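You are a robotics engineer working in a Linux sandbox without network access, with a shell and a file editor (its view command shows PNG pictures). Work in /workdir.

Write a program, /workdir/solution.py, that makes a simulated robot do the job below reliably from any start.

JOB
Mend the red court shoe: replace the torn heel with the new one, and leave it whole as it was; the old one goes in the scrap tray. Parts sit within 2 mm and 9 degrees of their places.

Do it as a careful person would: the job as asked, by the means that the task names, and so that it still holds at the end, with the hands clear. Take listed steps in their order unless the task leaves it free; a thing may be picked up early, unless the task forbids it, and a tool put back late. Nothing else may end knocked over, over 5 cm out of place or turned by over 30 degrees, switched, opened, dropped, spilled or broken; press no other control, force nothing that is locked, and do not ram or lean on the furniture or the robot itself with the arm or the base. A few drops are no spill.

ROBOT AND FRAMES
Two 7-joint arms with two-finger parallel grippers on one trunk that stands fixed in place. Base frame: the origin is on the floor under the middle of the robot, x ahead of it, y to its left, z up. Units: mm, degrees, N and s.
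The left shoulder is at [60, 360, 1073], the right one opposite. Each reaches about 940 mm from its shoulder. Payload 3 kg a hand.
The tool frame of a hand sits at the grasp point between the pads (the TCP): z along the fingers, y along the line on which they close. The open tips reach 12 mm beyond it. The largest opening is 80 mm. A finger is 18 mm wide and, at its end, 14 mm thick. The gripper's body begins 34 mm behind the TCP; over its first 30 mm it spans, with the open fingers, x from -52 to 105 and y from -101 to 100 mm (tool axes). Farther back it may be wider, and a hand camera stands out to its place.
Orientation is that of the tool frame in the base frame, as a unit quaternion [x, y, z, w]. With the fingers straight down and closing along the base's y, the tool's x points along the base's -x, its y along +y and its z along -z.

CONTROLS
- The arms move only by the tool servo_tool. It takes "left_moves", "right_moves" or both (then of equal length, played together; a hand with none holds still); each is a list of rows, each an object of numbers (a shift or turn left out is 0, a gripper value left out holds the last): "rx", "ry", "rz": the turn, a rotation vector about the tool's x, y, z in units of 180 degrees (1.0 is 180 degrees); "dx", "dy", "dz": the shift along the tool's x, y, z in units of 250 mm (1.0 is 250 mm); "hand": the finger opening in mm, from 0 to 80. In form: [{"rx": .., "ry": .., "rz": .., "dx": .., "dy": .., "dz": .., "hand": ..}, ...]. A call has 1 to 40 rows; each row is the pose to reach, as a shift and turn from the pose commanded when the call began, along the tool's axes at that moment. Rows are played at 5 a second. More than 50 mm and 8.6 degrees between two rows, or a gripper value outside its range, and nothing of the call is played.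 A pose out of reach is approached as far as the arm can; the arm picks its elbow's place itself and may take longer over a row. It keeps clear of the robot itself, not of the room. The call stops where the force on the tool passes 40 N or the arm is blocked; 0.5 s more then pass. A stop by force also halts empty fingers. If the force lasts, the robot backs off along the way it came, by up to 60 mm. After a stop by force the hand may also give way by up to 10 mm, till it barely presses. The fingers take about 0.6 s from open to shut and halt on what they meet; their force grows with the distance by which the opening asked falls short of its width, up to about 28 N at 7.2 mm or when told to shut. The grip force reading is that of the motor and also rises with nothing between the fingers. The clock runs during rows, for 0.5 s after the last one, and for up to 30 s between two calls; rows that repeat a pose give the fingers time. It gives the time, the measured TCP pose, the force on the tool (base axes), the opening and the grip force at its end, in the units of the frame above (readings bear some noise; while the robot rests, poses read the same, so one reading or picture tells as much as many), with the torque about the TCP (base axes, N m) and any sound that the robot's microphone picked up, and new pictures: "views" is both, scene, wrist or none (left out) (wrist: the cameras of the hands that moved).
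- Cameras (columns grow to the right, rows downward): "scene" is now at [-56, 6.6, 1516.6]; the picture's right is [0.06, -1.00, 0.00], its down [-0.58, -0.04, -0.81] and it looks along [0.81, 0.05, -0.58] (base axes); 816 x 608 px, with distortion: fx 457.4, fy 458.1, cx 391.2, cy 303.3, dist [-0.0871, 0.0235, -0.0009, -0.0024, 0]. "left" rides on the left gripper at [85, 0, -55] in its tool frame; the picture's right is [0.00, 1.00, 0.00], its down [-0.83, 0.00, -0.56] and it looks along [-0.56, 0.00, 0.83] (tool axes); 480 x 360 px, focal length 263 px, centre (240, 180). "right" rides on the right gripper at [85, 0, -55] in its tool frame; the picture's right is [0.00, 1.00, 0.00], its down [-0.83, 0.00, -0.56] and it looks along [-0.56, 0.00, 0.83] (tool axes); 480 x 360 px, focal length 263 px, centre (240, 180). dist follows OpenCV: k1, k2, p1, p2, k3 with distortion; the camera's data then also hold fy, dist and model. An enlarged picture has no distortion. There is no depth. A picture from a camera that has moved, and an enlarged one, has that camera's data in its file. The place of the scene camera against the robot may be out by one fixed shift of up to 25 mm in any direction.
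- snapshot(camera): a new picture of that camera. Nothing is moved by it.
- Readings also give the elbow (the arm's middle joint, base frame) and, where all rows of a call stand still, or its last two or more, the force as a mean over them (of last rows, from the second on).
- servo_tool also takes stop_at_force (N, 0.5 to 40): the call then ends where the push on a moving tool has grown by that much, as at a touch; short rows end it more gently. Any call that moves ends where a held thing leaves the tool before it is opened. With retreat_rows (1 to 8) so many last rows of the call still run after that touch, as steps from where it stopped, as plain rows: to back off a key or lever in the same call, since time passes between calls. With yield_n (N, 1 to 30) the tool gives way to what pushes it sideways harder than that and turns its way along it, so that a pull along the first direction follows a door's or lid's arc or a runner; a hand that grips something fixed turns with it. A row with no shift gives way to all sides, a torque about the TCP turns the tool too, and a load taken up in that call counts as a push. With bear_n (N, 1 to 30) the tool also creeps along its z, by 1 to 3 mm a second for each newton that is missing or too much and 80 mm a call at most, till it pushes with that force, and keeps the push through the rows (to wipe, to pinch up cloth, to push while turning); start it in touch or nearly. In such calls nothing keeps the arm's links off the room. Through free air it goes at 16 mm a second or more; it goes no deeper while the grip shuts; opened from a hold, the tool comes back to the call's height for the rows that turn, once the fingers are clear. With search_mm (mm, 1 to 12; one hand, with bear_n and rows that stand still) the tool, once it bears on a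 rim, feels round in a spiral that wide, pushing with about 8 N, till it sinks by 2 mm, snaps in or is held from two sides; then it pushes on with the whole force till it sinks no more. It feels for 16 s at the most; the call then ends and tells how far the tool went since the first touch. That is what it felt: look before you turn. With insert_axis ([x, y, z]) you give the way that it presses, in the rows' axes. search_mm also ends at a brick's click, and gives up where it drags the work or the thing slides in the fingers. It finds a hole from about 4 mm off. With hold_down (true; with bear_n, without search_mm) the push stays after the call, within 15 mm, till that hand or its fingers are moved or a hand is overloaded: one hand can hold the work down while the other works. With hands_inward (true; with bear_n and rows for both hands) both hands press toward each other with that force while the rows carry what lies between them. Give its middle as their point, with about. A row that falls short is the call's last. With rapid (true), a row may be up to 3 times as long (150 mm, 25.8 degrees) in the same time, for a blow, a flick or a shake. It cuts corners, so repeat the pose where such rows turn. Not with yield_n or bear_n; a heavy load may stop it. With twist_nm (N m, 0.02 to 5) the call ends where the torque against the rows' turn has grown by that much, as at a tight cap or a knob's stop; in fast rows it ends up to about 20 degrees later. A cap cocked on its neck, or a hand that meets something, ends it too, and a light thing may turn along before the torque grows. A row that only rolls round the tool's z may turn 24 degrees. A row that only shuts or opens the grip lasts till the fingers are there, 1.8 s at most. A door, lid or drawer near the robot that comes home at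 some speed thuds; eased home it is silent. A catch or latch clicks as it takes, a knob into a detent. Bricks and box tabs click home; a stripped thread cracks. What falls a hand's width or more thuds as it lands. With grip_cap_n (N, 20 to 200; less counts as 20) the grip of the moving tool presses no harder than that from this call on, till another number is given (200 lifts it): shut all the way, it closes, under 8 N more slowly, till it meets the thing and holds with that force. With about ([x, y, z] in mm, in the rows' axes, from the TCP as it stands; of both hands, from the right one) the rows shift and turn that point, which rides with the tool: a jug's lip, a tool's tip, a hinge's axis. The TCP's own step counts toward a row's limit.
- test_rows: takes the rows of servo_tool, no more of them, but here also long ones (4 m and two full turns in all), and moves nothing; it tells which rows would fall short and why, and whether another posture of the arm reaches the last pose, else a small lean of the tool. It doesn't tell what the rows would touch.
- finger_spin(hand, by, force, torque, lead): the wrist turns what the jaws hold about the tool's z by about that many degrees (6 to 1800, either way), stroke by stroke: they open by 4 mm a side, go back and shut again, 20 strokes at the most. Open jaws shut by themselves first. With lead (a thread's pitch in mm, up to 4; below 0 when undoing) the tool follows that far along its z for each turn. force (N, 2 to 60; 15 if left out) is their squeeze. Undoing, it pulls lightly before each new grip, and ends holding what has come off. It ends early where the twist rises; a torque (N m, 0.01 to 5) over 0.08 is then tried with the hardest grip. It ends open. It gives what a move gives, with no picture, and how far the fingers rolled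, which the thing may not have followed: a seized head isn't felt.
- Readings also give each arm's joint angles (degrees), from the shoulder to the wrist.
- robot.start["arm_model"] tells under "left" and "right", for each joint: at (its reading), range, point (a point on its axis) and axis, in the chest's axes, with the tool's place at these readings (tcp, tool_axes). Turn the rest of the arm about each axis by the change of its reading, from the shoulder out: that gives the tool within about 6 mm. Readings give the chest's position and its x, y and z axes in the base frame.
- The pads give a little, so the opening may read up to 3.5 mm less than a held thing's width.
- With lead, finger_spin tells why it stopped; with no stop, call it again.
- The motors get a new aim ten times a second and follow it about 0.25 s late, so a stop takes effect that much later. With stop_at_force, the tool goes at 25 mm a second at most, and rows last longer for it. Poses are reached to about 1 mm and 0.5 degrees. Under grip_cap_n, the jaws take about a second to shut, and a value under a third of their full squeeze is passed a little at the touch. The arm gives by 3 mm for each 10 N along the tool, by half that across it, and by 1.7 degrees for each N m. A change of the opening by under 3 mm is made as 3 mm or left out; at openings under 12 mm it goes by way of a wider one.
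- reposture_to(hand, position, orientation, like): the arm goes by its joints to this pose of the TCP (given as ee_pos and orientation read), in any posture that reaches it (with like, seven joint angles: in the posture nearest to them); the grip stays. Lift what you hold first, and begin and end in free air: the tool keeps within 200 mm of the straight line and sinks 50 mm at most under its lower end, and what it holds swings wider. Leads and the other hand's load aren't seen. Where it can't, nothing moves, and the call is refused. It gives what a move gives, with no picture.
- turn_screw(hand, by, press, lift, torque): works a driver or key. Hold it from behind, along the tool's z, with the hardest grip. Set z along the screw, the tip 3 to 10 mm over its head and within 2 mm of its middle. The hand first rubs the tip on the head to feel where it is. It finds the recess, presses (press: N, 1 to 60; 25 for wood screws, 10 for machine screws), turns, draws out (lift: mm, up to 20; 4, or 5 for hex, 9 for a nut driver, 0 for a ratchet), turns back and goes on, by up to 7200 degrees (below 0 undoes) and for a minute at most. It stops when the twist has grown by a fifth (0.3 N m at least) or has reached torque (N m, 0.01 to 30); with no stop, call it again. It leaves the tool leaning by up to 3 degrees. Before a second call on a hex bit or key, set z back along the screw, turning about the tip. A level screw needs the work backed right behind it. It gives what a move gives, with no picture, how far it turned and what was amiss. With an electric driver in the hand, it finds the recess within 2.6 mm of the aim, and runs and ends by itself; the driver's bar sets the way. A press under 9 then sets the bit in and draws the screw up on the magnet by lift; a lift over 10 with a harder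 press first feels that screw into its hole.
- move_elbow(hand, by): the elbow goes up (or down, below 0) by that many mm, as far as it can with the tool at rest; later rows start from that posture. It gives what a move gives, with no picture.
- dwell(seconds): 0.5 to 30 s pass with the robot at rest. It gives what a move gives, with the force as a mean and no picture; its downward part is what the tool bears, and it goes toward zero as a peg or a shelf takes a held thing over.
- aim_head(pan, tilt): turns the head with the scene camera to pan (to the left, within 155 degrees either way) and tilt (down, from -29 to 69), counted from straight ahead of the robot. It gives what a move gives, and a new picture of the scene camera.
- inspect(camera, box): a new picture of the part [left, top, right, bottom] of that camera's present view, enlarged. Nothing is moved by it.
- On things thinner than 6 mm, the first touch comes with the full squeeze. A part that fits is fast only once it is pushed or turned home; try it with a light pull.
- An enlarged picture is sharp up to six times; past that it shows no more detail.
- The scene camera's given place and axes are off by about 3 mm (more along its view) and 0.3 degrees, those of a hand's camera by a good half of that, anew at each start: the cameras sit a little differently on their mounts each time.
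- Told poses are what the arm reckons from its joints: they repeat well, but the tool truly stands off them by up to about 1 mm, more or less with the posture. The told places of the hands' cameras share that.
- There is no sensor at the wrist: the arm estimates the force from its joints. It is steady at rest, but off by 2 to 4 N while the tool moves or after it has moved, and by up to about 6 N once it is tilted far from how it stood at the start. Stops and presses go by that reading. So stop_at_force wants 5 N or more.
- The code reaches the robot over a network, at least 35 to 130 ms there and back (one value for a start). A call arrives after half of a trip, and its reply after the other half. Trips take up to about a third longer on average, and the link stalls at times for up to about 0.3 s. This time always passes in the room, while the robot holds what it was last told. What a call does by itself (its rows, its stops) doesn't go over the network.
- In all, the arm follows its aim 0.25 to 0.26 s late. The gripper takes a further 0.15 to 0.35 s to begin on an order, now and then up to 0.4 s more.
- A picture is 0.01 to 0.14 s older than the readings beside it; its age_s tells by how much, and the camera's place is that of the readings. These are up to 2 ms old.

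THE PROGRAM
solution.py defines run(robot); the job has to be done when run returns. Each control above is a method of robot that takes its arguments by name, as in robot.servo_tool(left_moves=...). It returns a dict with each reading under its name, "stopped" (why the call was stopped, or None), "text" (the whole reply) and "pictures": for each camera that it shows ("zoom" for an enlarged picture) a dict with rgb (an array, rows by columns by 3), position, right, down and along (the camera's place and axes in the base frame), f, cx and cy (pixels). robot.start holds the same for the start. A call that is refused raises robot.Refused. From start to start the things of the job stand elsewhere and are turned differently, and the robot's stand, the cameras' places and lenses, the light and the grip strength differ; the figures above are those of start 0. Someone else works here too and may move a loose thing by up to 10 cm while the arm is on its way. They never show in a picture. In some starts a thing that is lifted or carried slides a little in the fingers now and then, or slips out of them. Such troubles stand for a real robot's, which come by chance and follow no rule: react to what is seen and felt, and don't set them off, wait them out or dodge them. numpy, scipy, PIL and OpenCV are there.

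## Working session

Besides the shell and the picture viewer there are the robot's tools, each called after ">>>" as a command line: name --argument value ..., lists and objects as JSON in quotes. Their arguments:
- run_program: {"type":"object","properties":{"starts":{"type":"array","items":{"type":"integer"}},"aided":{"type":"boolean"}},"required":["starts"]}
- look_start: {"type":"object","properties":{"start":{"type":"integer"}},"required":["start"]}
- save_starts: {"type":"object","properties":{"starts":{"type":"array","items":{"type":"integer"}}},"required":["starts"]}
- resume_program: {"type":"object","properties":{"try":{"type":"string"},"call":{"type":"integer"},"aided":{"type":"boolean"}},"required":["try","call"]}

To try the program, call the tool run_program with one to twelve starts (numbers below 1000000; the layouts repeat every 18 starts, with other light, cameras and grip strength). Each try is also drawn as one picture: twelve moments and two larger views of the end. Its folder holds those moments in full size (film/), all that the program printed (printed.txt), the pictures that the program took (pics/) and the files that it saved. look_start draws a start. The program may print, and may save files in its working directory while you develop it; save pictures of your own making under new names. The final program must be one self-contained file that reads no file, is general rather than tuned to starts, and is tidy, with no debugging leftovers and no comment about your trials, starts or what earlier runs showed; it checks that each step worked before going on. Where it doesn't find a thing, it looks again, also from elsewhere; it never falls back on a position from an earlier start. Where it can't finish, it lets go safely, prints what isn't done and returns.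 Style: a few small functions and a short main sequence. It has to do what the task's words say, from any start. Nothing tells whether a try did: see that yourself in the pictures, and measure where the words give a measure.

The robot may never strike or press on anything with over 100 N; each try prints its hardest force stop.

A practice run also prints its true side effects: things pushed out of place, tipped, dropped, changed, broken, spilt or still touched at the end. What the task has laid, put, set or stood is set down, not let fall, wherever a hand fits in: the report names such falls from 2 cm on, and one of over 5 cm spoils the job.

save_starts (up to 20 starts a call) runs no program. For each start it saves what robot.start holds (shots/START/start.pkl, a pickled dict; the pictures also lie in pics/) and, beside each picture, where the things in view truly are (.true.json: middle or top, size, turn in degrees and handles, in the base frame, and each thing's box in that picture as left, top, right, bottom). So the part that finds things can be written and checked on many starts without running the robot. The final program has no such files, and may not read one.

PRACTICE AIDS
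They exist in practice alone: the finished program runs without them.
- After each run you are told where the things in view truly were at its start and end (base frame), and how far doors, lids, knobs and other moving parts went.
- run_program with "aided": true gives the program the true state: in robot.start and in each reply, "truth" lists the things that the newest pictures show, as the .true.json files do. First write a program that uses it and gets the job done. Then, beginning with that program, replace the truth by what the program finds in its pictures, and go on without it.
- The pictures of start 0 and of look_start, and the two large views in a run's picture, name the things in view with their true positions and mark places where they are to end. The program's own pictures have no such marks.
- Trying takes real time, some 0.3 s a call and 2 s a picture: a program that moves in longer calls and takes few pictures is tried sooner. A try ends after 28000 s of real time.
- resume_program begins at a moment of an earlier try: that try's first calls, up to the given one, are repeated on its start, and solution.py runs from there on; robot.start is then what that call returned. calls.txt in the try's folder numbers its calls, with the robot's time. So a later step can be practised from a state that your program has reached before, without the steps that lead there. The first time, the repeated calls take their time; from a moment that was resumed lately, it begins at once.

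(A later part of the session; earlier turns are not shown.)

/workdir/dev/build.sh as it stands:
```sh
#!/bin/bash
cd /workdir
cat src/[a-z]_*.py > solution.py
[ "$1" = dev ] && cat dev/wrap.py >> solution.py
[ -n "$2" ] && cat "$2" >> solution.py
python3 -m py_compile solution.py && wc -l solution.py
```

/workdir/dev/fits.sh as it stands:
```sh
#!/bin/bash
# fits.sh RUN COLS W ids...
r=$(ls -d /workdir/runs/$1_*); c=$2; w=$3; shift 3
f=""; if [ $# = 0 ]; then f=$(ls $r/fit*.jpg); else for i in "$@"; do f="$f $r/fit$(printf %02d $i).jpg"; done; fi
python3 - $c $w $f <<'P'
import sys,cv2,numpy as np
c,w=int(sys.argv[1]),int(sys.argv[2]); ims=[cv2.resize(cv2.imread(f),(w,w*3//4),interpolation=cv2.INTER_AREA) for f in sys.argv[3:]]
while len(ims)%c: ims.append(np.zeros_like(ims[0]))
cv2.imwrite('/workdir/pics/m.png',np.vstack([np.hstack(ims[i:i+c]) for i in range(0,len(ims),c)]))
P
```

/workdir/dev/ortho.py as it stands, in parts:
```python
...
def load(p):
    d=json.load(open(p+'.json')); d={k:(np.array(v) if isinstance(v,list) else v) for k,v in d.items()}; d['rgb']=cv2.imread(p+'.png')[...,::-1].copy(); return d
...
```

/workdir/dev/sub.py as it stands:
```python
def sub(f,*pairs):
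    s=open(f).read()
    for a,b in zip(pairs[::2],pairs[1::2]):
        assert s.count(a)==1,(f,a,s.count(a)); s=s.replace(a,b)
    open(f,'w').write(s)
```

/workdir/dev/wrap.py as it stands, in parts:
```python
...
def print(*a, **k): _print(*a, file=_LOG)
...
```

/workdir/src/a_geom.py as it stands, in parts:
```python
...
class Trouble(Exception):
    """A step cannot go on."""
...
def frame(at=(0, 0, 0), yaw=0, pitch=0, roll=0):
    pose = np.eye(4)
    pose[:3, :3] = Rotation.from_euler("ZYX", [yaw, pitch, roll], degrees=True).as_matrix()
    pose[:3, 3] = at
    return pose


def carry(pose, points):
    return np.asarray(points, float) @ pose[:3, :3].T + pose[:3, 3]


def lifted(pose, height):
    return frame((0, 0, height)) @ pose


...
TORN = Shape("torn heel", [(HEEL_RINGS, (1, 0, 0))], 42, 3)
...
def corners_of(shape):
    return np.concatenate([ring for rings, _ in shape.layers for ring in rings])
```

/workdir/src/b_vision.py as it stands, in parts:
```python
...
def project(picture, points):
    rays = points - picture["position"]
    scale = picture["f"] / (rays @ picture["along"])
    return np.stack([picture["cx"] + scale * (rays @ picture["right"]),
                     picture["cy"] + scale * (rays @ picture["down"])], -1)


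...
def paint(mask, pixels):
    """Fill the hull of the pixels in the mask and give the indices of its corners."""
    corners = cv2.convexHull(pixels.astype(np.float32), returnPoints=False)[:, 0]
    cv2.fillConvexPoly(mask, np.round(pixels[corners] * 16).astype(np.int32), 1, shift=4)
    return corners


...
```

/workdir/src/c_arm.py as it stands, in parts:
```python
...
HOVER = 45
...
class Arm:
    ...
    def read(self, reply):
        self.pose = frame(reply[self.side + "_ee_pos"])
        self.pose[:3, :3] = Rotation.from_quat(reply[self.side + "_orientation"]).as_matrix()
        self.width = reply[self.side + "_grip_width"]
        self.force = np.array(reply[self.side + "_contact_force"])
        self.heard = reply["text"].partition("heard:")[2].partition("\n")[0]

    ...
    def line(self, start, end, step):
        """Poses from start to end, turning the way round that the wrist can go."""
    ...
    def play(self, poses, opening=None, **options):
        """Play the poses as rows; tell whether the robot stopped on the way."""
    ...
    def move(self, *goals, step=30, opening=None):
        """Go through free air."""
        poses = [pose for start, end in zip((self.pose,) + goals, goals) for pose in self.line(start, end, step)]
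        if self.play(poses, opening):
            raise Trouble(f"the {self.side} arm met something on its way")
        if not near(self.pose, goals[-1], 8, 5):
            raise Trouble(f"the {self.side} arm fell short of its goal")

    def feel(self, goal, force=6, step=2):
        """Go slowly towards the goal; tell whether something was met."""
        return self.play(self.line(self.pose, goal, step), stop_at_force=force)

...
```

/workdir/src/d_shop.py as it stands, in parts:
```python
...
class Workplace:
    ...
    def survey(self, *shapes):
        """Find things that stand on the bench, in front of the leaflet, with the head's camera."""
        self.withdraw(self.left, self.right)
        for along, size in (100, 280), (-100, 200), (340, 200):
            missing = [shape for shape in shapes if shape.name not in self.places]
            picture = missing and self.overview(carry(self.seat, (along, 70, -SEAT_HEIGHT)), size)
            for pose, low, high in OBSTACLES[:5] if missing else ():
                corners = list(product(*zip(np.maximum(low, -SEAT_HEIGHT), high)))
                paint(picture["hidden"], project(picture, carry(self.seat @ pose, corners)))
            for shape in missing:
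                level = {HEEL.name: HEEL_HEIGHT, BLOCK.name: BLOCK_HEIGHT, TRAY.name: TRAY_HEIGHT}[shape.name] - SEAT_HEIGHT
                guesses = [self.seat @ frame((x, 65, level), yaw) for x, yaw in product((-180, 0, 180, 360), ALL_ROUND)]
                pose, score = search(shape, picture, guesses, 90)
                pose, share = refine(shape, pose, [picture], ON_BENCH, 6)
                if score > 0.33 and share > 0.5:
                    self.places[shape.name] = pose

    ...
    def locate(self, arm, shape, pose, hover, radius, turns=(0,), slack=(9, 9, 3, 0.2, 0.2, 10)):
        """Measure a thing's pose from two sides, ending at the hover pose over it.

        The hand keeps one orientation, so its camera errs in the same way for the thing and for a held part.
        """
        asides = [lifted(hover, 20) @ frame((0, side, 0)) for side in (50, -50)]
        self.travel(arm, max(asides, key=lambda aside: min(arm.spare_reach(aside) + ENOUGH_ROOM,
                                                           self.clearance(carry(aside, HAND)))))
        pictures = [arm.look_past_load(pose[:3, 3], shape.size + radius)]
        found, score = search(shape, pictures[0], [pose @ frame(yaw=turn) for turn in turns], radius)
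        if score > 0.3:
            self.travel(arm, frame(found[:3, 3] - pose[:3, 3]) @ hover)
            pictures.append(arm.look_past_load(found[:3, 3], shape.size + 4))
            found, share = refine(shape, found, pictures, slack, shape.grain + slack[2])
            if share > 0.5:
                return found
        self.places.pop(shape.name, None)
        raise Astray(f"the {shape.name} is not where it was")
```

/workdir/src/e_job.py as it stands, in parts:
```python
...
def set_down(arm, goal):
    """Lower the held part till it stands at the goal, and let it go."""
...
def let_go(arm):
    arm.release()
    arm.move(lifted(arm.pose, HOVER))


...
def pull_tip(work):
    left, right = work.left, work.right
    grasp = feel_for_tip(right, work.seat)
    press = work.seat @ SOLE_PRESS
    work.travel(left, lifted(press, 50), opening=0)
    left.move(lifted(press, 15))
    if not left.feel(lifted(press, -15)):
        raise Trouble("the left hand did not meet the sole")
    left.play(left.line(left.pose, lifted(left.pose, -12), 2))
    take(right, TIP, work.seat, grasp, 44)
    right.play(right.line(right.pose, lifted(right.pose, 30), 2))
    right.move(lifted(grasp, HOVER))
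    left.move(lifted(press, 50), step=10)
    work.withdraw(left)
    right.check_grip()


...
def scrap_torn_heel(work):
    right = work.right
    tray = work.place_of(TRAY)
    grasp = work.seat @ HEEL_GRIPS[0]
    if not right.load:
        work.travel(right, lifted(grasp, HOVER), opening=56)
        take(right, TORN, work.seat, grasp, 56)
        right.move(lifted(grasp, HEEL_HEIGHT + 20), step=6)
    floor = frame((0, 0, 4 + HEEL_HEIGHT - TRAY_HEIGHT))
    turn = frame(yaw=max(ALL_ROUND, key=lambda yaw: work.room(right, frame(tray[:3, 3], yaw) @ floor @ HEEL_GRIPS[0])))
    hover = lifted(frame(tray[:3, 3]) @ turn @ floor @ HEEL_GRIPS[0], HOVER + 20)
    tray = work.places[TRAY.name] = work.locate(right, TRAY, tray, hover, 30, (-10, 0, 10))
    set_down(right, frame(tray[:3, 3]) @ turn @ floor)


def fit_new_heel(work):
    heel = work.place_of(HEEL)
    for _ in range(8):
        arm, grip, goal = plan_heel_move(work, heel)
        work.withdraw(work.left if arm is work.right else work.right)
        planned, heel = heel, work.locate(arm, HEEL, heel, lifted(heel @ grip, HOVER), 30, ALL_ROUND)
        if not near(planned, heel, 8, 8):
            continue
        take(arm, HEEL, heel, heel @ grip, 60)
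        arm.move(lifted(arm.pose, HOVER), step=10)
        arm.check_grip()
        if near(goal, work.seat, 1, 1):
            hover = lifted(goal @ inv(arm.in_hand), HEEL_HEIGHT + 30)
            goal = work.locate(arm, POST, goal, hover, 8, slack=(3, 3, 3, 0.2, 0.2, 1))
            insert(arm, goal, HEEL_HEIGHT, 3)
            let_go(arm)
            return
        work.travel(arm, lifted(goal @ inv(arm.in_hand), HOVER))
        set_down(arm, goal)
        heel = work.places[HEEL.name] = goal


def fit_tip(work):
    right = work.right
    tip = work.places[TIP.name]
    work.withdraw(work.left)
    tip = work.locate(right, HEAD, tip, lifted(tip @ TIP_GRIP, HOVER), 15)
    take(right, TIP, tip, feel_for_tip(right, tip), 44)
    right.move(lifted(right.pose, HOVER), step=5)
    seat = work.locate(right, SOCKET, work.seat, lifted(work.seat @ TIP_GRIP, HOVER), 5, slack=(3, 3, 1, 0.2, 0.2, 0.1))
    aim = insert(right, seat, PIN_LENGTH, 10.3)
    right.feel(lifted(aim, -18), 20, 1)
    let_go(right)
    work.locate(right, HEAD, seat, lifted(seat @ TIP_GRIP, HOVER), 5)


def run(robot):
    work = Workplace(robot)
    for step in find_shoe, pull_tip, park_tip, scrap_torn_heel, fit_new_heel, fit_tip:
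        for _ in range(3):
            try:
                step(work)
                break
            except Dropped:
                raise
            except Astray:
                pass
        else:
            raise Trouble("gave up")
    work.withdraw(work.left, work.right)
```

>>> run_program --starts '[18,19,20,21,22,23,24,25,26,27,28,29]' --aided true

```text
start 18: the program ran to its end; ended at 51 s after 23 calls; force stops 0; side effects: re tip is still touched; picture: runs/014_start18/film.png
truly, at the start (base frame, mm): new heel middle [657.0, 95.0, 873.0], turned -39.0 degrees; small heel tip middle [761.0, -127.0, 1006.0], turned 90.0 degrees; torn heel middle [761.0, -126.0, 984.0], turned 90.0 degrees; scrap tray top [700.0, -228.0, 854.0], turned -93.0 degrees; scrap tray middle [700.0, -228.0, 864.0], turned -93.0 degrees; red court shoe middle [762.0, -35.0, 945.0], turned 90.0 degrees; drilled block middle [663.0, -54.0, 862.0], turned -57.0 degrees
truly, at the end (base frame, mm): new heel middle [657.0, 95.0, 873.0], turned -39.0 degrees; small heel tip middle [764.0, -127.0, 1051.0], turned 89.0 degrees; torn heel middle [762.0, -126.0, 984.0], turned 90.0 degrees; scrap tray top [700.0, -228.0, 854.0], turned -93.0 degrees; red court shoe middle [762.0, -35.0, 945.0], turned 90.0 degrees; leaflet middle [940.0, -48.0, 983.0], turned -91.0 degrees; drilled block middle [663.0, -54.0, 862.0], turned -57.0 degrees; scrap tray middle [700.0, -228.0, 864.0], turned -93.0 degrees; top stock chest drawer middle [755.0, 50.0, 723.0], slid to 0.0 (shut 0.0, open 343.0)
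truly, parts that move: top stock chest drawer slides from 0 (shut) to 343 (open) mm: 0 at the start, 0 to 0 on the way, 0 at the end
EXC Trouble('the left arm fell short of its goal')

start 19: the program ran to its end; ended at 52 s after 23 calls; force stops 0; side effects: re tip is still touched; picture: runs/014_start19/film.png
truly, at the start (base frame, mm): new heel middle [719.0, 233.0, 873.0], turned -90.0 degrees; small heel tip middle [761.0, -27.0, 1006.0], turned 90.0 degrees; torn heel middle [761.0, -26.0, 984.0], turned 90.0 degrees; scrap tray top [731.0, -136.0, 854.0], turned -87.0 degrees; red court shoe middle [762.0, 65.0, 945.0], turned 90.0 degrees; scrap tray middle [731.0, -136.0, 864.0], turned -87.0 degrees; drilled block middle [656.0, 93.0, 862.0], turned -93.0 degrees
truly, at the end (base frame, mm): new heel middle [719.0, 233.0, 873.0], turned -90.0 degrees; small heel tip middle [762.0, -27.0, 1051.0], turned 90.0 degrees; torn heel middle [761.0, -26.0, 984.0], turned 90.0 degrees; scrap tray top [731.0, -136.0, 854.0], turned -87.0 degrees; red court shoe middle [762.0, 64.0, 945.0], turned 90.0 degrees; leaflet middle [940.0, 107.0, 983.0], turned -90.0 degrees; drilled block middle [656.0, 93.0, 862.0], turned -93.0 degrees; scrap tray middle [731.0, -136.0, 864.0], turned -87.0 degrees; top stock chest drawer middle [755.0, 150.0, 723.0], slid to 0.0 (shut 0.0, open 343.0)
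truly, parts that move: top stock chest drawer slides from 0 (shut) to 343 (open) mm: 0 at the start, 0 to 0 on the way, 0 at the end
EXC Trouble('the left arm fell short of its goal')

start 20: the program ran to its end; ended at 51 s after 23 calls; force stops 0; side effects: re tip is still touched; picture: runs/014_start20/film.png
truly, at the start (base frame, mm): new heel middle [614.0, 83.0, 873.0], turned 123.0 degrees; small heel tip middle [711.0, -77.0, 1006.0], turned 90.0 degrees; torn heel middle [711.0, -76.0, 984.0], turned 90.0 degrees; scrap tray top [665.0, -190.0, 854.0], turned -91.0 degrees; red court shoe middle [712.0, 15.0, 945.0], turned 90.0 degrees; scrap tray middle [665.0, -190.0, 864.0], turned -91.0 degrees; drilled block middle [620.0, -58.0, 862.0], turned -76.0 degrees; leaflet middle [880.0, 47.0, 983.0], turned -88.0 degrees
truly, at the end (base frame, mm): new heel middle [614.0, 83.0, 873.0], turned 123.0 degrees; small heel tip middle [710.0, -77.0, 1050.0], turned 89.0 degrees; torn heel middle [710.0, -76.0, 984.0], turned 90.0 degrees; scrap tray top [665.0, -190.0, 854.0], turned -91.0 degrees; red court shoe middle [712.0, 15.0, 945.0], turned 90.0 degrees; leaflet middle [880.0, 47.0, 983.0], turned -88.0 degrees; drilled block middle [620.0, -58.0, 862.0], turned -76.0 degrees; scrap tray middle [665.0, -190.0, 864.0], turned -91.0 degrees; top stock chest drawer middle [705.0, 100.0, 723.0], slid to 0.0 (shut 0.0, open 343.0)
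truly, parts that move: top stock chest drawer slides from 0 (shut) to 343 (open) mm: 0 at the start, 0 to 0 on the way, 0 at the end
EXC Trouble('the left arm fell short of its goal')

start 21: the program ran to its end; ended at 50 s after 23 calls; force stops 0; side effects: re tip is still touched; picture: runs/014_start21/film.png
truly, at the start (base frame, mm): new heel middle [606.0, 148.0, 873.0], turned -50.0 degrees; small heel tip middle [711.0, -27.0, 1006.0], turned 90.0 degrees; torn heel middle [711.0, -26.0, 984.0], turned 90.0 degrees; scrap tray top [679.0, -135.0, 854.0], turned -89.0 degrees; red court shoe middle [712.0, 65.0, 945.0], turned 90.0 degrees; drilled block middle [607.0, 59.0, 862.0], turned -66.0 degrees; scrap tray middle [679.0, -135.0, 864.0], turned -89.0 degrees; leaflet middle [873.0, 107.0, 983.0], turned -90.0 degrees
truly, at the end (base frame, mm): new heel middle [606.0, 148.0, 873.0], turned -50.0 degrees; small heel tip middle [712.0, -27.0, 1050.0], turned 90.0 degrees; torn heel middle [711.0, -26.0, 984.0], turned 90.0 degrees; scrap tray top [679.0, -135.0, 854.0], turned -89.0 degrees; red court shoe middle [712.0, 64.0, 945.0], turned 90.0 degrees; leaflet middle [873.0, 107.0, 983.0], turned -90.0 degrees; drilled block middle [607.0, 59.0, 862.0], turned -66.0 degrees; scrap tray middle [679.0, -135.0, 864.0], turned -89.0 degrees; top stock chest drawer middle [705.0, 150.0, 723.0], slid to 0.0 (shut 0.0, open 343.0)
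truly, parts that move: top stock chest drawer slides from 0 (shut) to 343 (open) mm: 0 at the start, 0 to 0 on the way, 0 at the end
EXC Trouble('the left arm fell short of its goal')

start 22: the program ran to its end; ended at 49 s after 23 calls; force stops 0; side effects: re tip is still touched; picture: runs/014_start22/film.png
truly, at the start (base frame, mm): new heel middle [676.0, 137.0, 873.0], turned -27.0 degrees; small heel tip middle [711.0, -176.0, 1006.0], turned 90.0 degrees; torn heel middle [711.0, -176.0, 984.0], turned 90.0 degrees; scrap tray top [702.0, -279.0, 854.0], turned -86.0 degrees; red court shoe middle [712.0, -85.0, 945.0], turned 90.0 degrees; drilled block middle [606.0, -144.0, 862.0], turned -67.0 degrees
truly, at the end (base frame, mm): new heel middle [676.0, 137.0, 873.0], turned -27.0 degrees; small heel tip middle [714.0, -177.0, 1050.0], turned 89.0 degrees; torn heel middle [712.0, -176.0, 984.0], turned 90.0 degrees; scrap tray top [702.0, -279.0, 854.0], turned -86.0 degrees; red court shoe middle [712.0, -85.0, 945.0], turned 90.0 degrees; leaflet middle [899.0, -102.0, 983.0], turned -90.0 degrees; scrap tray middle [702.0, -279.0, 864.0], turned -86.0 degrees; drilled block middle [606.0, -144.0, 862.0], turned -67.0 degrees; top stock chest drawer middle [705.0, 0.0, 723.0], slid to 0.0 (shut 0.0, open 343.0)
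truly, parts that move: top stock chest drawer slides from 0 (shut) to 343 (open) mm: 0 at the start, 0 to 0 on the way, 0 at the end
EXC Trouble('the left arm fell short of its goal')

start 23: the program ran to its end; ended at 53 s after 27 calls; force stops 0; side effects: re tip is still touched; picture: runs/014_start23/film.png
truly, at the start (base frame, mm): new heel middle [729.0, 179.0, 873.0], turned -50.0 degrees; small heel tip middle [711.0, -177.0, 1006.0], turned 90.0 degrees; torn heel middle [711.0, -176.0, 984.0], turned 90.0 degrees; scrap tray top [643.0, -291.0, 854.0], turned -95.0 degrees; scrap tray middle [643.0, -291.0, 864.0], turned -95.0 degrees
truly, at the end (base frame, mm): new heel middle [729.0, 179.0, 873.0], turned -50.0 degrees; small heel tip middle [713.0, -177.0, 1051.0], turned 89.0 degrees; torn heel middle [711.0, -176.0, 984.0], turned 90.0 degrees; scrap tray top [643.0, -291.0, 854.0], turned -95.0 degrees; red court shoe middle [712.0, -85.0, 945.0], turned 90.0 degrees; leaflet middle [891.0, -109.0, 983.0], turned -90.0 degrees; drilled block middle [598.0, -150.0, 862.0], turned -73.0 degrees; scrap tray middle [643.0, -291.0, 864.0], turned -95.0 degrees; top stock chest drawer middle [705.0, 0.0, 723.0], slid to 0.0 (shut 0.0, open 343.0)
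truly, parts that move: top stock chest drawer slides from 0 (shut) to 343 (open) mm: 0 at the start, 0 to 0 on the way, 0 at the end
EXC Trouble('the left arm fell short of its goal')

start 24: the program ran to its end; ended at 50 s after 23 calls; force stops 0; side effects: re tip is still touched; picture: runs/014_start24/film.png
truly, at the start (base frame, mm): new heel middle [725.0, 230.0, 873.0], turned 80.0 degrees; small heel tip middle [761.0, -77.0, 1006.0], turned 90.0 degrees; torn heel middle [761.0, -76.0, 984.0], turned 90.0 degrees; scrap tray top [713.0, -185.0, 854.0], turned -81.0 degrees; scrap tray middle [713.0, -185.0, 864.0], turned -81.0 degrees; red court shoe middle [762.0, 15.0, 945.0], turned 90.0 degrees; drilled block middle [666.0, 1.0, 862.0], turned -111.0 degrees
truly, at the end (base frame, mm): new heel middle [725.0, 230.0, 873.0], turned 80.0 degrees; small heel tip middle [761.0, -76.0, 1050.0], turned 90.0 degrees; torn heel middle [761.0, -76.0, 984.0], turned 90.0 degrees; scrap tray top [713.0, -185.0, 854.0], turned -81.0 degrees; red court shoe middle [762.0, 14.0, 945.0], turned 90.0 degrees; leaflet middle [934.0, -5.0, 983.0], turned -94.0 degrees; drilled block middle [666.0, 1.0, 862.0], turned -111.0 degrees; scrap tray middle [713.0, -185.0, 864.0], turned -81.0 degrees; top stock chest drawer middle [755.0, 100.0, 723.0], slid to 0.0 (shut 0.0, open 343.0)
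truly, parts that move: top stock chest drawer slides from 0 (shut) to 343 (open) mm: 0 at the start, 0 to 0 on the way, 0 at the end
EXC Trouble('the left arm fell short of its goal')

start 25: the program ran to its end; ended at 51 s after 23 calls; force stops 0; side effects: re tip is still touched; picture: runs/014_start25/film.png
truly, at the start (base frame, mm): new heel middle [639.0, 225.0, 873.0], turned 131.0 degrees; small heel tip middle [711.0, -77.0, 1006.0], turned 90.0 degrees; torn heel middle [711.0, -76.0, 984.0], turned 90.0 degrees; scrap tray top [674.0, -186.0, 854.0], turned -97.0 degrees; red court shoe middle [712.0, 15.0, 945.0], turned 90.0 degrees; drilled block middle [607.0, 46.0, 862.0], turned -67.0 degrees
truly, at the end (base frame, mm): new heel middle [639.0, 225.0, 873.0], turned 131.0 degrees; small heel tip middle [710.0, -77.0, 1050.0], turned 90.0 degrees; torn heel middle [711.0, -76.0, 984.0], turned 90.0 degrees; scrap tray top [674.0, -186.0, 854.0], turned -97.0 degrees; red court shoe middle [712.0, 15.0, 945.0], turned 90.0 degrees; leaflet middle [878.0, -21.0, 983.0], turned -90.0 degrees; drilled block middle [607.0, 46.0, 862.0], turned -67.0 degrees; scrap tray middle [674.0, -186.0, 864.0], turned -97.0 degrees; top stock chest drawer middle [705.0, 100.0, 723.0], slid to 0.0 (shut 0.0, open 343.0)
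truly, parts that move: top stock chest drawer slides from 0 (shut) to 343 (open) mm: 0 at the start, 0 to 0 on the way, 0 at the end
EXC Trouble('the left arm fell short of its goal')

start 26: the program ran to its end; ended at 51 s after 23 calls; force stops 0; side effects: re tip is still touched; picture: runs/014_start26/film.png
truly, at the start (base frame, mm): new heel middle [608.0, 148.0, 873.0], turned 38.0 degrees; small heel tip middle [711.0, -77.0, 1006.0], turned 90.0 degrees; torn heel middle [711.0, -76.0, 984.0], turned 90.0 degrees; scrap tray top [655.0, -185.0, 854.0], turned -95.0 degrees; red court shoe middle [712.0, 15.0, 945.0], turned 90.0 degrees; scrap tray middle [655.0, -185.0, 864.0], turned -95.0 degrees
truly, at the end (base frame, mm): new heel middle [608.0, 148.0, 873.0], turned 38.0 degrees; small heel tip middle [711.0, -76.0, 1051.0], turned 91.0 degrees; torn heel middle [710.0, -76.0, 984.0], turned 90.0 degrees; scrap tray top [655.0, -185.0, 854.0], turned -95.0 degrees; red court shoe middle [712.0, 15.0, 945.0], turned 90.0 degrees; leaflet middle [879.0, -12.0, 983.0], turned -93.0 degrees; drilled block middle [617.0, 19.0, 862.0], turned -116.0 degrees; scrap tray middle [655.0, -185.0, 864.0], turned -95.0 degrees; top stock chest drawer middle [705.0, 100.0, 723.0], slid to 0.0 (shut 0.0, open 343.0)
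truly, parts that move: top stock chest drawer slides from 0 (shut) to 343 (open) mm: 0 at the start, 0 to 0 on the way, 0 at the end
EXC Trouble('the left arm fell short of its goal')

start 27: the program ran to its end; ended at 50 s after 23 calls; force stops 0; side effects: re tip is still touched; picture: runs/014_start27/film.png
truly, at the start (base frame, mm): new heel middle [683.0, 289.0, 873.0], turned 65.0 degrees; small heel tip middle [711.0, -27.0, 1006.0], turned 90.0 degrees; torn heel middle [711.0, -26.0, 984.0], turned 90.0 degrees; scrap tray top [637.0, -130.0, 854.0], turned -91.0 degrees; red court shoe middle [712.0, 65.0, 945.0], turned 90.0 degrees; drilled block middle [602.0, 101.0, 862.0], turned -69.0 degrees
truly, at the end (base frame, mm): new heel middle [683.0, 289.0, 873.0], turned 65.0 degrees; small heel tip middle [713.0, -26.0, 1051.0], turned 90.0 degrees; torn heel middle [711.0, -26.0, 984.0], turned 90.0 degrees; scrap tray top [637.0, -130.0, 854.0], turned -91.0 degrees; red court shoe middle [712.0, 65.0, 945.0], turned 90.0 degrees; leaflet middle [887.0, 147.0, 983.0], turned -93.0 degrees; drilled block middle [602.0, 101.0, 862.0], turned -69.0 degrees; scrap tray middle [637.0, -130.0, 864.0], turned -91.0 degrees; top stock chest drawer middle [705.0, 150.0, 723.0], slid to 0.0 (shut 0.0, open 343.0)
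truly, parts that move: top stock chest drawer slides from 0 (shut) to 343 (open) mm: 0 at the start, 0 to 0 on the way, 0 at the end
EXC Trouble('the left arm fell short of its goal')

start 28: the program ran to its end; ended at 52 s after 23 calls; force stops 0; side effects: re tip is still touched; picture: runs/014_start28/film.png
truly, at the start (base frame, mm): new heel middle [693.0, 215.0, 873.0], turned 75.0 degrees; small heel tip middle [761.0, -77.0, 1006.0], turned 90.0 degrees; torn heel middle [761.0, -76.0, 984.0], turned 90.0 degrees; scrap tray top [724.0, -190.0, 854.0], turned -94.0 degrees; red court shoe middle [762.0, 15.0, 945.0], turned 90.0 degrees; drilled block middle [654.0, -59.0, 862.0], turned -75.0 degrees; scrap tray middle [724.0, -190.0, 864.0], turned -94.0 degrees
truly, at the end (base frame, mm): new heel middle [693.0, 215.0, 873.0], turned 75.0 degrees; small heel tip middle [762.0, -77.0, 1050.0], turned 90.0 degrees; torn heel middle [761.0, -76.0, 984.0], turned 90.0 degrees; scrap tray top [724.0, -190.0, 854.0], turned -94.0 degrees; red court shoe middle [762.0, 14.0, 945.0], turned 90.0 degrees; leaflet middle [944.0, 92.0, 983.0], turned -92.0 degrees; drilled block middle [654.0, -59.0, 862.0], turned -75.0 degrees; scrap tray middle [724.0, -190.0, 864.0], turned -94.0 degrees; top stock chest drawer middle [755.0, 100.0, 723.0], slid to 0.0 (shut 0.0, open 343.0)
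truly, parts that move: top stock chest drawer slides from 0 (shut) to 343 (open) mm: 0 at the start, 0 to 0 on the way, 0 at the end
EXC Trouble('the left arm fell short of its goal')

start 29: the program ran to its end; ended at 52 s after 25 calls; force stops 0; side effects: re tip is still touched; picture: runs/014_start29/film.png
truly, at the start (base frame, mm): new heel middle [719.0, 189.0, 873.0], turned 87.0 degrees; small heel tip middle [761.0, -77.0, 1006.0], turned 90.0 degrees; torn heel middle [761.0, -76.0, 984.0], turned 90.0 degrees; scrap tray top [722.0, -192.0, 854.0], turned -96.0 degrees; red court shoe middle [762.0, 15.0, 945.0], turned 90.0 degrees
truly, at the end (base frame, mm): new heel middle [719.0, 189.0, 873.0], turned 87.0 degrees; small heel tip middle [761.0, -76.0, 1050.0], turned 90.0 degrees; torn heel middle [761.0, -76.0, 984.0], turned 90.0 degrees; scrap tray top [722.0, -192.0, 854.0], turned -96.0 degrees; red court shoe middle [762.0, 15.0, 945.0], turned 90.0 degrees; leaflet middle [940.0, 31.0, 983.0], turned -90.0 degrees; drilled block middle [667.0, 3.0, 862.0], turned -89.0 degrees; scrap tray middle [722.0, -192.0, 864.0], turned -96.0 degrees; top stock chest drawer middle [755.0, 100.0, 723.0], slid to 0.0 (shut 0.0, open 343.0)
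truly, parts that move: top stock chest drawer slides from 0 (shut) to 343 (open) mm: 0 at the start, 0 to 0 on the way, 0 at the end
EXC Trouble('the left arm fell short of its goal')
```

```bash
cd /workdir && tail -22 runs/014_start18/log.txt | cut -c1-200; tail -3 runs/014_start18/calls.txt; grep -h "search.*r90" runs/014_*/log.txt | awk '{print $2,$3,$6}' | sort | awk '{a[$1" "$2]=a[$1" "$2]" "$3} END{for(k in a) print k,a[k]}'
```

```text
   #19 t43 r n12 g6 [ 763.9 -124.3 1023.3] F [ 0.1  0.2 -0.9] w 44.2  
   #20 t45 r n5 g [ 762.9 -124.2 1023.1] F [-2.9  0.1 -0.5] w 24.8  
   #21 t48 r n16 g [ 763.5 -124.1 1052.9] F [0.2 0.7 0.1] w 24.8  ['heard: pop']
   #21 t48 HELD heel tip [ 6.3  0.5 15.9  1.   0.2] hand z 1053
   !! Trouble the left arm fell short of its goal
Traceback (most recent call last):
  File "solution.py", line 801, in run
    try: (globals().get("_custom") or _run)(P)
         ~~~~~~~~~~~~~~~~~~~~~~~~~~~~~~~~~~^^^
  File "solution.py", line 704, in run
    step(work)
    ~~~~^^^^^^
  File "solution.py", line 787, in g
    try: r = f(*a, **k)
             ~^^^^^^^^^
  File "solution.py", line 631, in pull_tip
    left.move(lifted(press, 50), step=10)
    ~~~~~~~~~^^^^^^^^^^^^^^^^^^^^^^^^^^^^
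  File "solution.py", line 360, in move
    raise Trouble(f"the {self.side} arm fell short of its goal")
<run_path>.Trouble: the left arm fell short of its goal
calls 23 time 51.3
21 48.4 s servo_tool
22 49.5 s servo_tool
23 51.3 s servo_tool
new heel  0.55 0.73 0.74 0.74 0.74 0.75 0.76 0.76 0.77 0.78 0.78 0.78
scrap tray  0.15 0.39 0.41 0.43 0.43 0.44 0.47 0.48 0.50 0.55 0.55 0.55 0.55 0.67 0.73
drilled block  0.55 0.56 0.58 0.60 0.61 0.64 0.64 0.64 0.65 0.66 0.70 0.75
```

```bash
cd /workdir && python3 - <<'E'
exec(open('dev/sub.py').read())
sub('src/c_arm.py','''    def feel(self''','''    def rise(self, height, step=10):
        """Shift the aim straight up or down, also against a load."""
        if self.play(self.line(self.pose, lifted(self.pose, height), step)):
            raise Trouble(f"the {self.side} arm was stopped by force")

    def feel(self''')
sub('src/e_job.py','left.play(left.line(left.pose, lifted(left.pose, -12), 2))','left.rise(-12, 2)',
 'right.play(right.line(right.pose, lifted(right.pose, 30), 2))','right.rise(30, 2)',
 'left.move(lifted(press, 50), step=10)','left.rise(60)','arm.move(lifted(arm.pose, HOVER))','arm.rise(HOVER, 15)',
 'arm.move(lifted(arm.pose, HOVER), step=10)','arm.rise(HOVER)','right.move(lifted(right.pose, HOVER), step=5)','right.rise(HOVER, 5)')
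E
dev/build.sh dev
```

```text
812 solution.py
```

>>> run_program --starts '[18,20]' --aided true

```text
start 18: the program ran to its end; ended at 186 s after 95 calls; force stops 0; side effects: none; picture: runs/015_start18/film.png
truly, at the start (base frame, mm): new heel middle [657.0, 95.0, 873.0], turned -39.0 degrees; small heel tip middle [761.0, -127.0, 1006.0], turned 90.0 degrees; torn heel middle [761.0, -126.0, 984.0], turned 90.0 degrees; scrap tray top [700.0, -228.0, 854.0], turned -93.0 degrees; scrap tray middle [700.0, -228.0, 864.0], turned -93.0 degrees; red court shoe middle [762.0, -35.0, 945.0], turned 90.0 degrees; drilled block middle [663.0, -54.0, 862.0], turned -57.0 degrees
truly, at the end (base frame, mm): new heel middle [762.0, -126.0, 984.0], turned 92.0 degrees; small heel tip middle [762.0, -127.0, 1006.0], turned 91.0 degrees; torn heel middle [701.0, -232.0, 877.0], turned 62.0 degrees; scrap tray top [700.0, -228.0, 854.0], turned -93.0 degrees; scrap tray middle [700.0, -228.0, 864.0], turned -93.0 degrees
truly, parts that move: top stock chest drawer slides from 0 (shut) to 343 (open) mm: 0 at the start, 0 to 0 on the way, 0 at the end; second stock chest drawer slides from 0 (shut) to 343 (open) mm: 0 at the start, 0 to 0 on the way, 0 at the end

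start 20: the program ran to its end; ended at 219 s after 118 calls; force stops 0; side effects: re heel is still touched; re worn is still touched; picture: runs/015_start20/film.png
truly, at the start (base frame, mm): new heel middle [614.0, 83.0, 873.0], turned 123.0 degrees; small heel tip middle [711.0, -77.0, 1006.0], turned 90.0 degrees; torn heel middle [711.0, -76.0, 984.0], turned 90.0 degrees; scrap tray top [665.0, -190.0, 854.0], turned -91.0 degrees; red court shoe middle [712.0, 15.0, 945.0], turned 90.0 degrees; scrap tray middle [665.0, -190.0, 864.0], turned -91.0 degrees; drilled block middle [620.0, -58.0, 862.0], turned -76.0 degrees; leaflet middle [880.0, 47.0, 983.0], turned -88.0 degrees
truly, at the end (base frame, mm): new heel middle [448.0, 378.0, 1169.0], turned 134.0 degrees; small heel tip middle [620.0, -57.0, 872.0], turned -1.0 degrees; torn heel middle [711.0, -78.0, 1062.0], turned 89.0 degrees; scrap tray top [665.0, -190.0, 854.0], turned -91.0 degrees; red court shoe middle [712.0, 15.0, 945.0], turned 90.0 degrees; drilled block middle [620.0, -58.0, 862.0], turned -76.0 degrees; scrap tray middle [665.0, -190.0, 864.0], turned -91.0 degrees; leaflet middle [880.0, 47.0, 983.0], turned -88.0 degrees; top stock chest drawer middle [705.0, 100.0, 723.0], slid to 0.0 (shut 0.0, open 343.0)
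truly, parts that move: top stock chest drawer slides from 0 (shut) to 343 (open) mm: 0 at the start, 0 to 0 on the way, 0 at the end; second stock chest drawer slides from 0 (shut) to 343 (open) mm: 0 at the start, 0 to 0 on the way, 0 at the end
EXC Trouble('gave up')
```

```bash
cd /workdir && sed -n '/scrap_torn/,$p' runs/015_start20/log.txt | cut -c1-210 | head -70
```

```text
== scrap_torn_heel #35 t71
   #36 t76 r n21 g [ 709.8  -80.2 1051.2] F [-0.7  0.9  0.2] w 55.6  
== take #36 t76
   #37 t77 r n2 g [ 710.5  -81.1 1025.9] F [-0.8  1.3  0.2] w 55.6  
   #38 t80 r n11 g6 [ 710.6  -80.9 1005.9] F [ 0.3 -0.1  2.4] w 55.6  
   #39 t82 r n5 g [ 710.6  -80.8 1006.1] F [-0.2  0.5  1.8] w 28.8  
   #40 t85 HELD torn heel [ 4.2  0.1 22.2  1.  -0.3] hand z 1072
 search scrap tray r30 score 0.34 [ 665.8 -190.   877.6] ypr [179.5  -0.    0. ] truth@42 [ 665. -190.  864.] y-91 t0 pic 11
 refine scrap tray share 0.91 [ 664.8 -189.9  876.8] ypr [178.9   0.1   0.3] truth@44 [ 665. -190.  864.] y-91 t0 [12, 13] 
== set_down #44 t90
   #46 t96 r n23 g6 [ 663.7 -194.   899.2] F [-0.3  0.   2.9] w 28.8 stopped in row 18 (right hand): the force on the tool changed by as mu 
   #47 t98 r n5 g [ 663.6 -194.   899.2] F [-0.2  0.   3. ] w 44.7  
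== fit_new_heel #48 t99
== plan_heel_move #48 t99
   plan right turn -30 goal [ 710.5  -76.4 1006.6] ypr [90.1 -0.  -0. ]
 search new heel r30 score 0.78 [614.2  83.7 895.6] ypr [128.1   0.    0. ] truth@50 [614.  83. 873.] y123 t0 
 refine new heel share 1.00 [615.2  81.8 895. ] ypr [123.8  -0.3   0.4] truth@52 [614.  83. 873.] y123 t0 [14, 15] 
== plan_heel_move #52 t106
   plan left turn -135 goal [ 710.5  -76.4 1006.6] ypr [90.1 -0.  -0. ]
 search new heel r30 score 0.80 [615.2  81.8 895. ] ypr [123.8  -0.3   0.4] truth@55 [614.  83. 873.] y123 t0 
 refine new heel share 1.00 [614.4  81.2 894.6] ypr [123.4  -0.3   0.9] truth@57 [614.  83. 873.] y123 t0 [16, 17] 
== take #57 t117
   #58 t119 l n2 g [609.7  82.3 913.8] F [-0.9  0.2 -0.1] w 60.5  
   #59 t122 l n11 g6 [609.8  81.7 893.9] F [ 0.1 -0.1  0.8] w 60.5  
   #60 t124 l n5 g [609.9  81.8 894. ] F [ 0.  -0.3  0.3] w 35.7  
   #61 t126 HELD new heel [  4.   -1.6  21.    0.  134.2] hand z 939
 refine new heel share 0.96 [612.9  78.2 940.1] ypr [124.3  -0.2   1. ] truth@62 [613.  79. 918.] y123 t0 [18] in tool [-4.4  0.   1.1] -> [-4.  -2.6  0.4]
 search post r8 score 0.27 [ 710.5  -77.2 1006.6] ypr [90.1 -0.  -0. ] truth@64 [ 665. -189.  877.] y75 t0 pic 19
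   !! Astray the post is not where it was
== fit_new_heel #64 t130
== plan_heel_move #64 t130
   plan right turn -30 goal [ 710.5  -76.4 1006.6] ypr [90.1 -0.  -0. ]
   #65 t135 HELD new heel [  5.1  -2.2  21.3   9.  134.1] hand z 1191
 search new heel r30 score 0.13 [617.2  74.7 895.6] ypr [-66.9  -0.   -0. ] truth@67 [ 448.  378. 1169.] y134 t9 pic 20
   !! Astray the new heel is not where it was
== fit_new_heel #67 t140
 search new heel r90 score 0.56 [ 669.8 -193.4  895.4] ypr [75.1 -0.  -0. ] truth@70 [ 448.  378. 1169.] y134 t9 
 refine new heel share 0.84 [ 667.5 -193.6  895.4] ypr [75.6 -0.  -0. ] truth@70 [ 448.  378. 1169.] y134 t9 [21] 
== plan_heel_move #70 t147
   plan right turn 0 goal [ 710.5  -76.4 1006.6] ypr [90.1 -0.  -0. ]
 search new heel r30 score 0.41 [ 667.5 -187.6  895.4] ypr [75.6 -0.  -0. ] truth@72 [ 448.  378. 1169.] y134 t9 pic 22
 refine new heel share 0.58 [ 664.5 -190.2  900. ] ypr [74.1 -0.1  0. ] truth@74 [ 447.  378. 1170.] y134 t9 [23, 24] 
== take #74 t154
   #75 t156 r n2 g [ 663.1 -194.9  920.8] F [-0.2  0.7  1.4] w 59.8  
   #76 t159 r n12 g6 [ 663.3 -194.6  898.6] F [-0.3  0.5  1.5] w 59.8  
   #77 t161 r n5 g [ 663.5 -194.3  898.9] F [-0.8 -1.2  1.4] w 29.0  
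   MOVED torn heel @77 [665.0, -189.0, 878.0] y74.0 -> @78 [664.0, -189.0, 923.0] y74.0 t1
   #78 t163 HELD new heel [-539.   366.3  -25.8    9.    60. ] hand z 944
   #79 t163 HELD new heel [  4.9  -2.2  20.3   9.  134.1] hand z 1191
   #79 t163 HELD new heel [-539.   366.3  -25.8    9.    60. ] hand z 944
 refine new heel share 0.46 [ 664.4 -189.4  944.5] ypr [73.9 -0.1  0.3] truth@79 [ 447.  378. 1170.] y134 t9 [25] in tool [-4.4  0.   0.6] -> [-4.8  0.4  1.4]
   MOVED torn heel @79 [664.0, -189.0, 923.0] y74.0 -> @80 [660.0, -77.0, 1082.0] y91.0 t0
   #80 t166 HELD new heel [  4.8  -1.8  20.9   9.  134.1] hand z 1191
   #80 t166 HELD new heel [-453.4  208.9  110.3    9.    43.5] hand z 1103
   #81 t166 HELD new heel [  4.9  -2.2  20.3   9.  134.1] hand z 1191
   #81 t166 HELD new heel [-453.4  208.9  110.3    9.    43.5] hand z 1103
 search post r8 score 0.54 [ 711.3  -75.6 1006.6] ypr [90.1 -0.  -0. ] truth@81 [ 660.  -77. 1081.] y91 t0 
   MOVED torn heel @81 [660.0, -77.0, 1081.0] y91.0 -> @82 [711.0, -76.0, 1060.0] y91.0 t0
   #82 t168 HELD new heel [  4.   -2.1  20.8   9.  134.1] hand z 1191
   #82 t168 HELD new heel [-460.7  260.1   89.2    9.    43.6] hand z 1081
   #83 t168 HELD new heel [  3.9  -2.2  20.5   9.  134.1] hand z 1191
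   #83 t168 HELD new heel [-460.7  260.1   89.2    9.    43.6] hand z 1081
 refine post share 0.99 [ 710.2  -78.  1009.5] ypr [89.7  0.2 -0.2] truth@83 [ 711.  -76. 1060.] y91 t0 [26, 27] 
== insert #83 t168
   #84 t168 HELD new heel [  3.9  -2.2  20.5   9.  134.1] hand z 1191
   #84 t168 HELD new heel [-460.7  260.1   89.2    9.    43.6] hand z 1081
 refine new heel share 0.46 [ 710.9  -74.3 1078.4] ypr [90.8 -2.  -0.9] truth@84 [ 448.  378. 1170.] y134 t9 [28] in tool [-4.8  0.4  1.4] -> [-5.1  0.4  4.9]
   MOVED torn heel @84 [711.0, -76.0, 1060.0] y91.0 -> @85 [711.0, -81.0, 1047.0] y90.0 t2
   #85 t169 HELD new heel [  4.9  -2.1  20.6   9.  134.1] hand z 1191
   #85 t169 HELD new heel [-465.4  271.8   60.4    9.    45.1] hand z 1069
```

```bash
cd /workdir && dev/fits.sh 015_start20 3 400 11 12 13 19 26 27
```

```text
ls: cannot access '/workdir/runs/015_start20_*': No such file or directory
[ WARN:0@0.008] global loadsave.cpp:275 findDecoder imread_('/fit11.jpg'): can't open/read file: check file path/integrity
Traceback (most recent call last):
  File "<stdin>", line 2, in <module>
cv2.error: OpenCV(4.12.0) /io/opencv/modules/imgproc/src/resize.cpp:4208: error: (-215:Assertion failed) !ssize.empty() in function 'resize'
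```

View /workdir/pics/m.png

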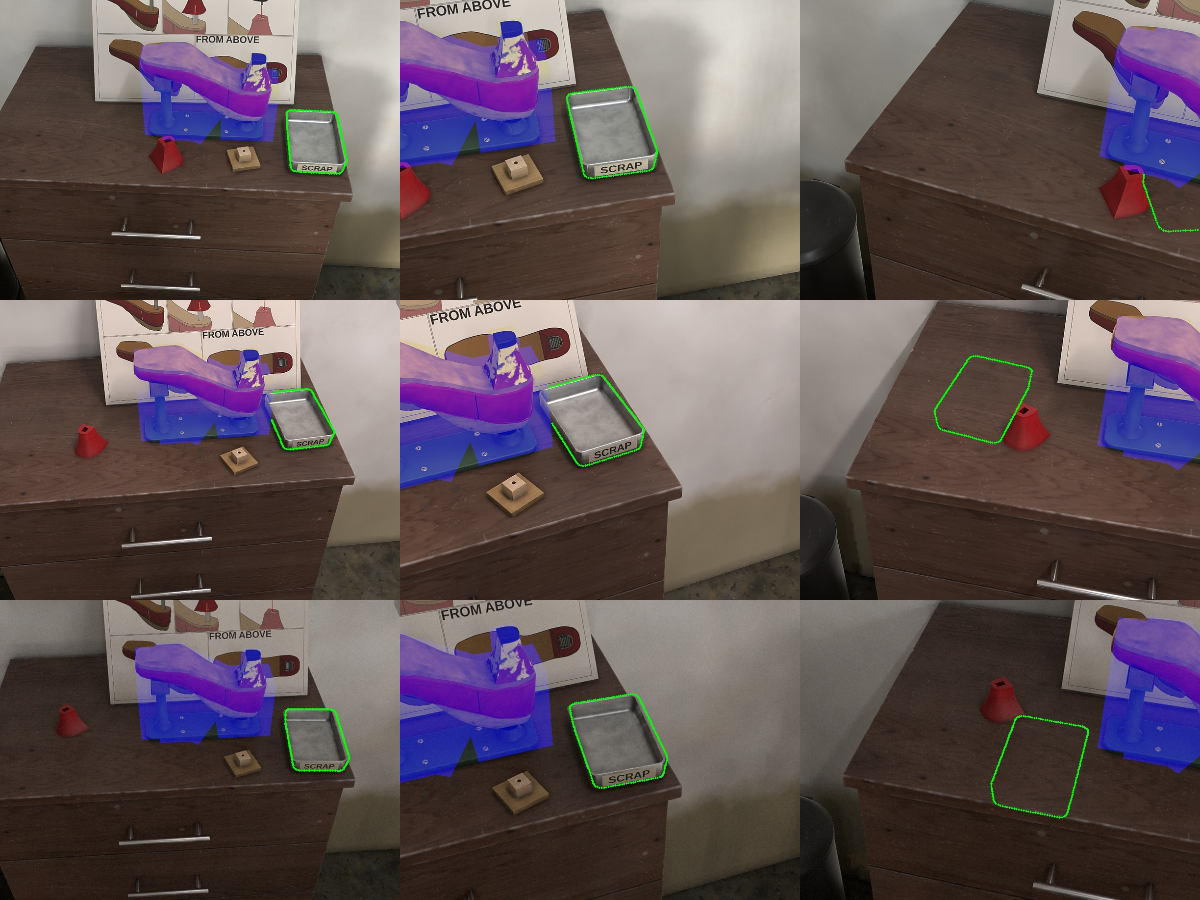

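```bash
cd /workdir && sed -i 's#r=$(ls -d /workdir/runs/$1_\*)#r=/workdir/runs/$1#' dev/fits.sh && dev/fits.sh 015_start20 3 360 11 12 13 19 26 27
```

```text
(no output)
```

View /workdir/pics/m.png

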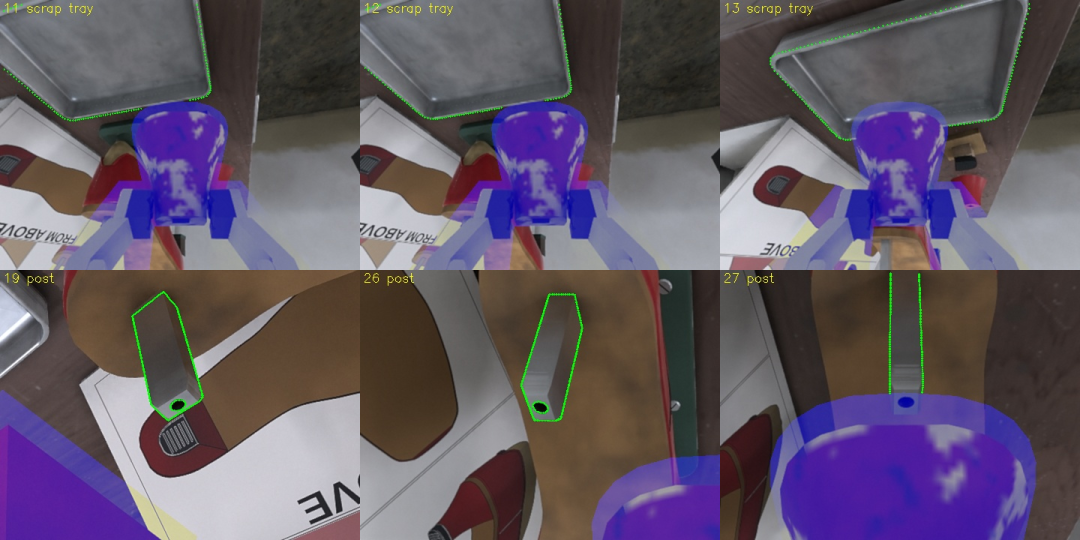

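```bash
cd /workdir && python3 - <<'E'
exec(open('dev/sub.py').read())
sub('src/d_shop.py','if score > 0.3:\n            self.travel','if score > 0.2:\n            self.travel',
'''            for shape in missing:
                level''','''            if missing and TORN.name in self.places:
                paint(picture["hidden"], project(picture, carry(self.places[TORN.name], 1.3 * corners_of(TORN))))
            for shape in missing:
                level''')
sub('src/e_job.py','HEEL_HEIGHT + 30)','HEEL_HEIGHT + 40)','''    set_down(right, frame(tray[:3, 3]) @ turn @ floor)
''','''    work.places[TORN.name] = frame(tray[:3, 3]) @ turn @ floor
    set_down(right, work.places[TORN.name])
''','''            except Astray:
                pass
''','''            except Astray:
                if work.left.load or work.right.load:
                    raise
''')
E
cat > dev/sum.py <<'E'
import sys,glob,re
for d in sorted(glob.glob(f'runs/{sys.argv[1]}_*'),key=lambda s:int(s.split('start')[1])):
    L=open(d+'/log.txt').read().split('\n'); out=[]; step=''
    for l in L:
        if l.startswith('== ') and l.split()[1] not in('take','insert','set_down','plan_heel_move'): step=l.split()[1]
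        if '!!' in l and (not out or out[-1]!=f'{step}:{l.strip()[3:70]}'): out.append(f'{step}:{l.strip()[3:70]}')
        if 'MOVED' in l: out.append(l.strip()[:120])
    print(d.split('start')[1], L[-2], 'plans',sum('   plan ' in l for l in L),'snap',sum('snap' in l for l in L),'|',' ; '.join(out)[:int(sys.argv[2]) if len(sys.argv)>2 else 500])
E
dev/build.sh dev
```

```text
816 solution.py
```

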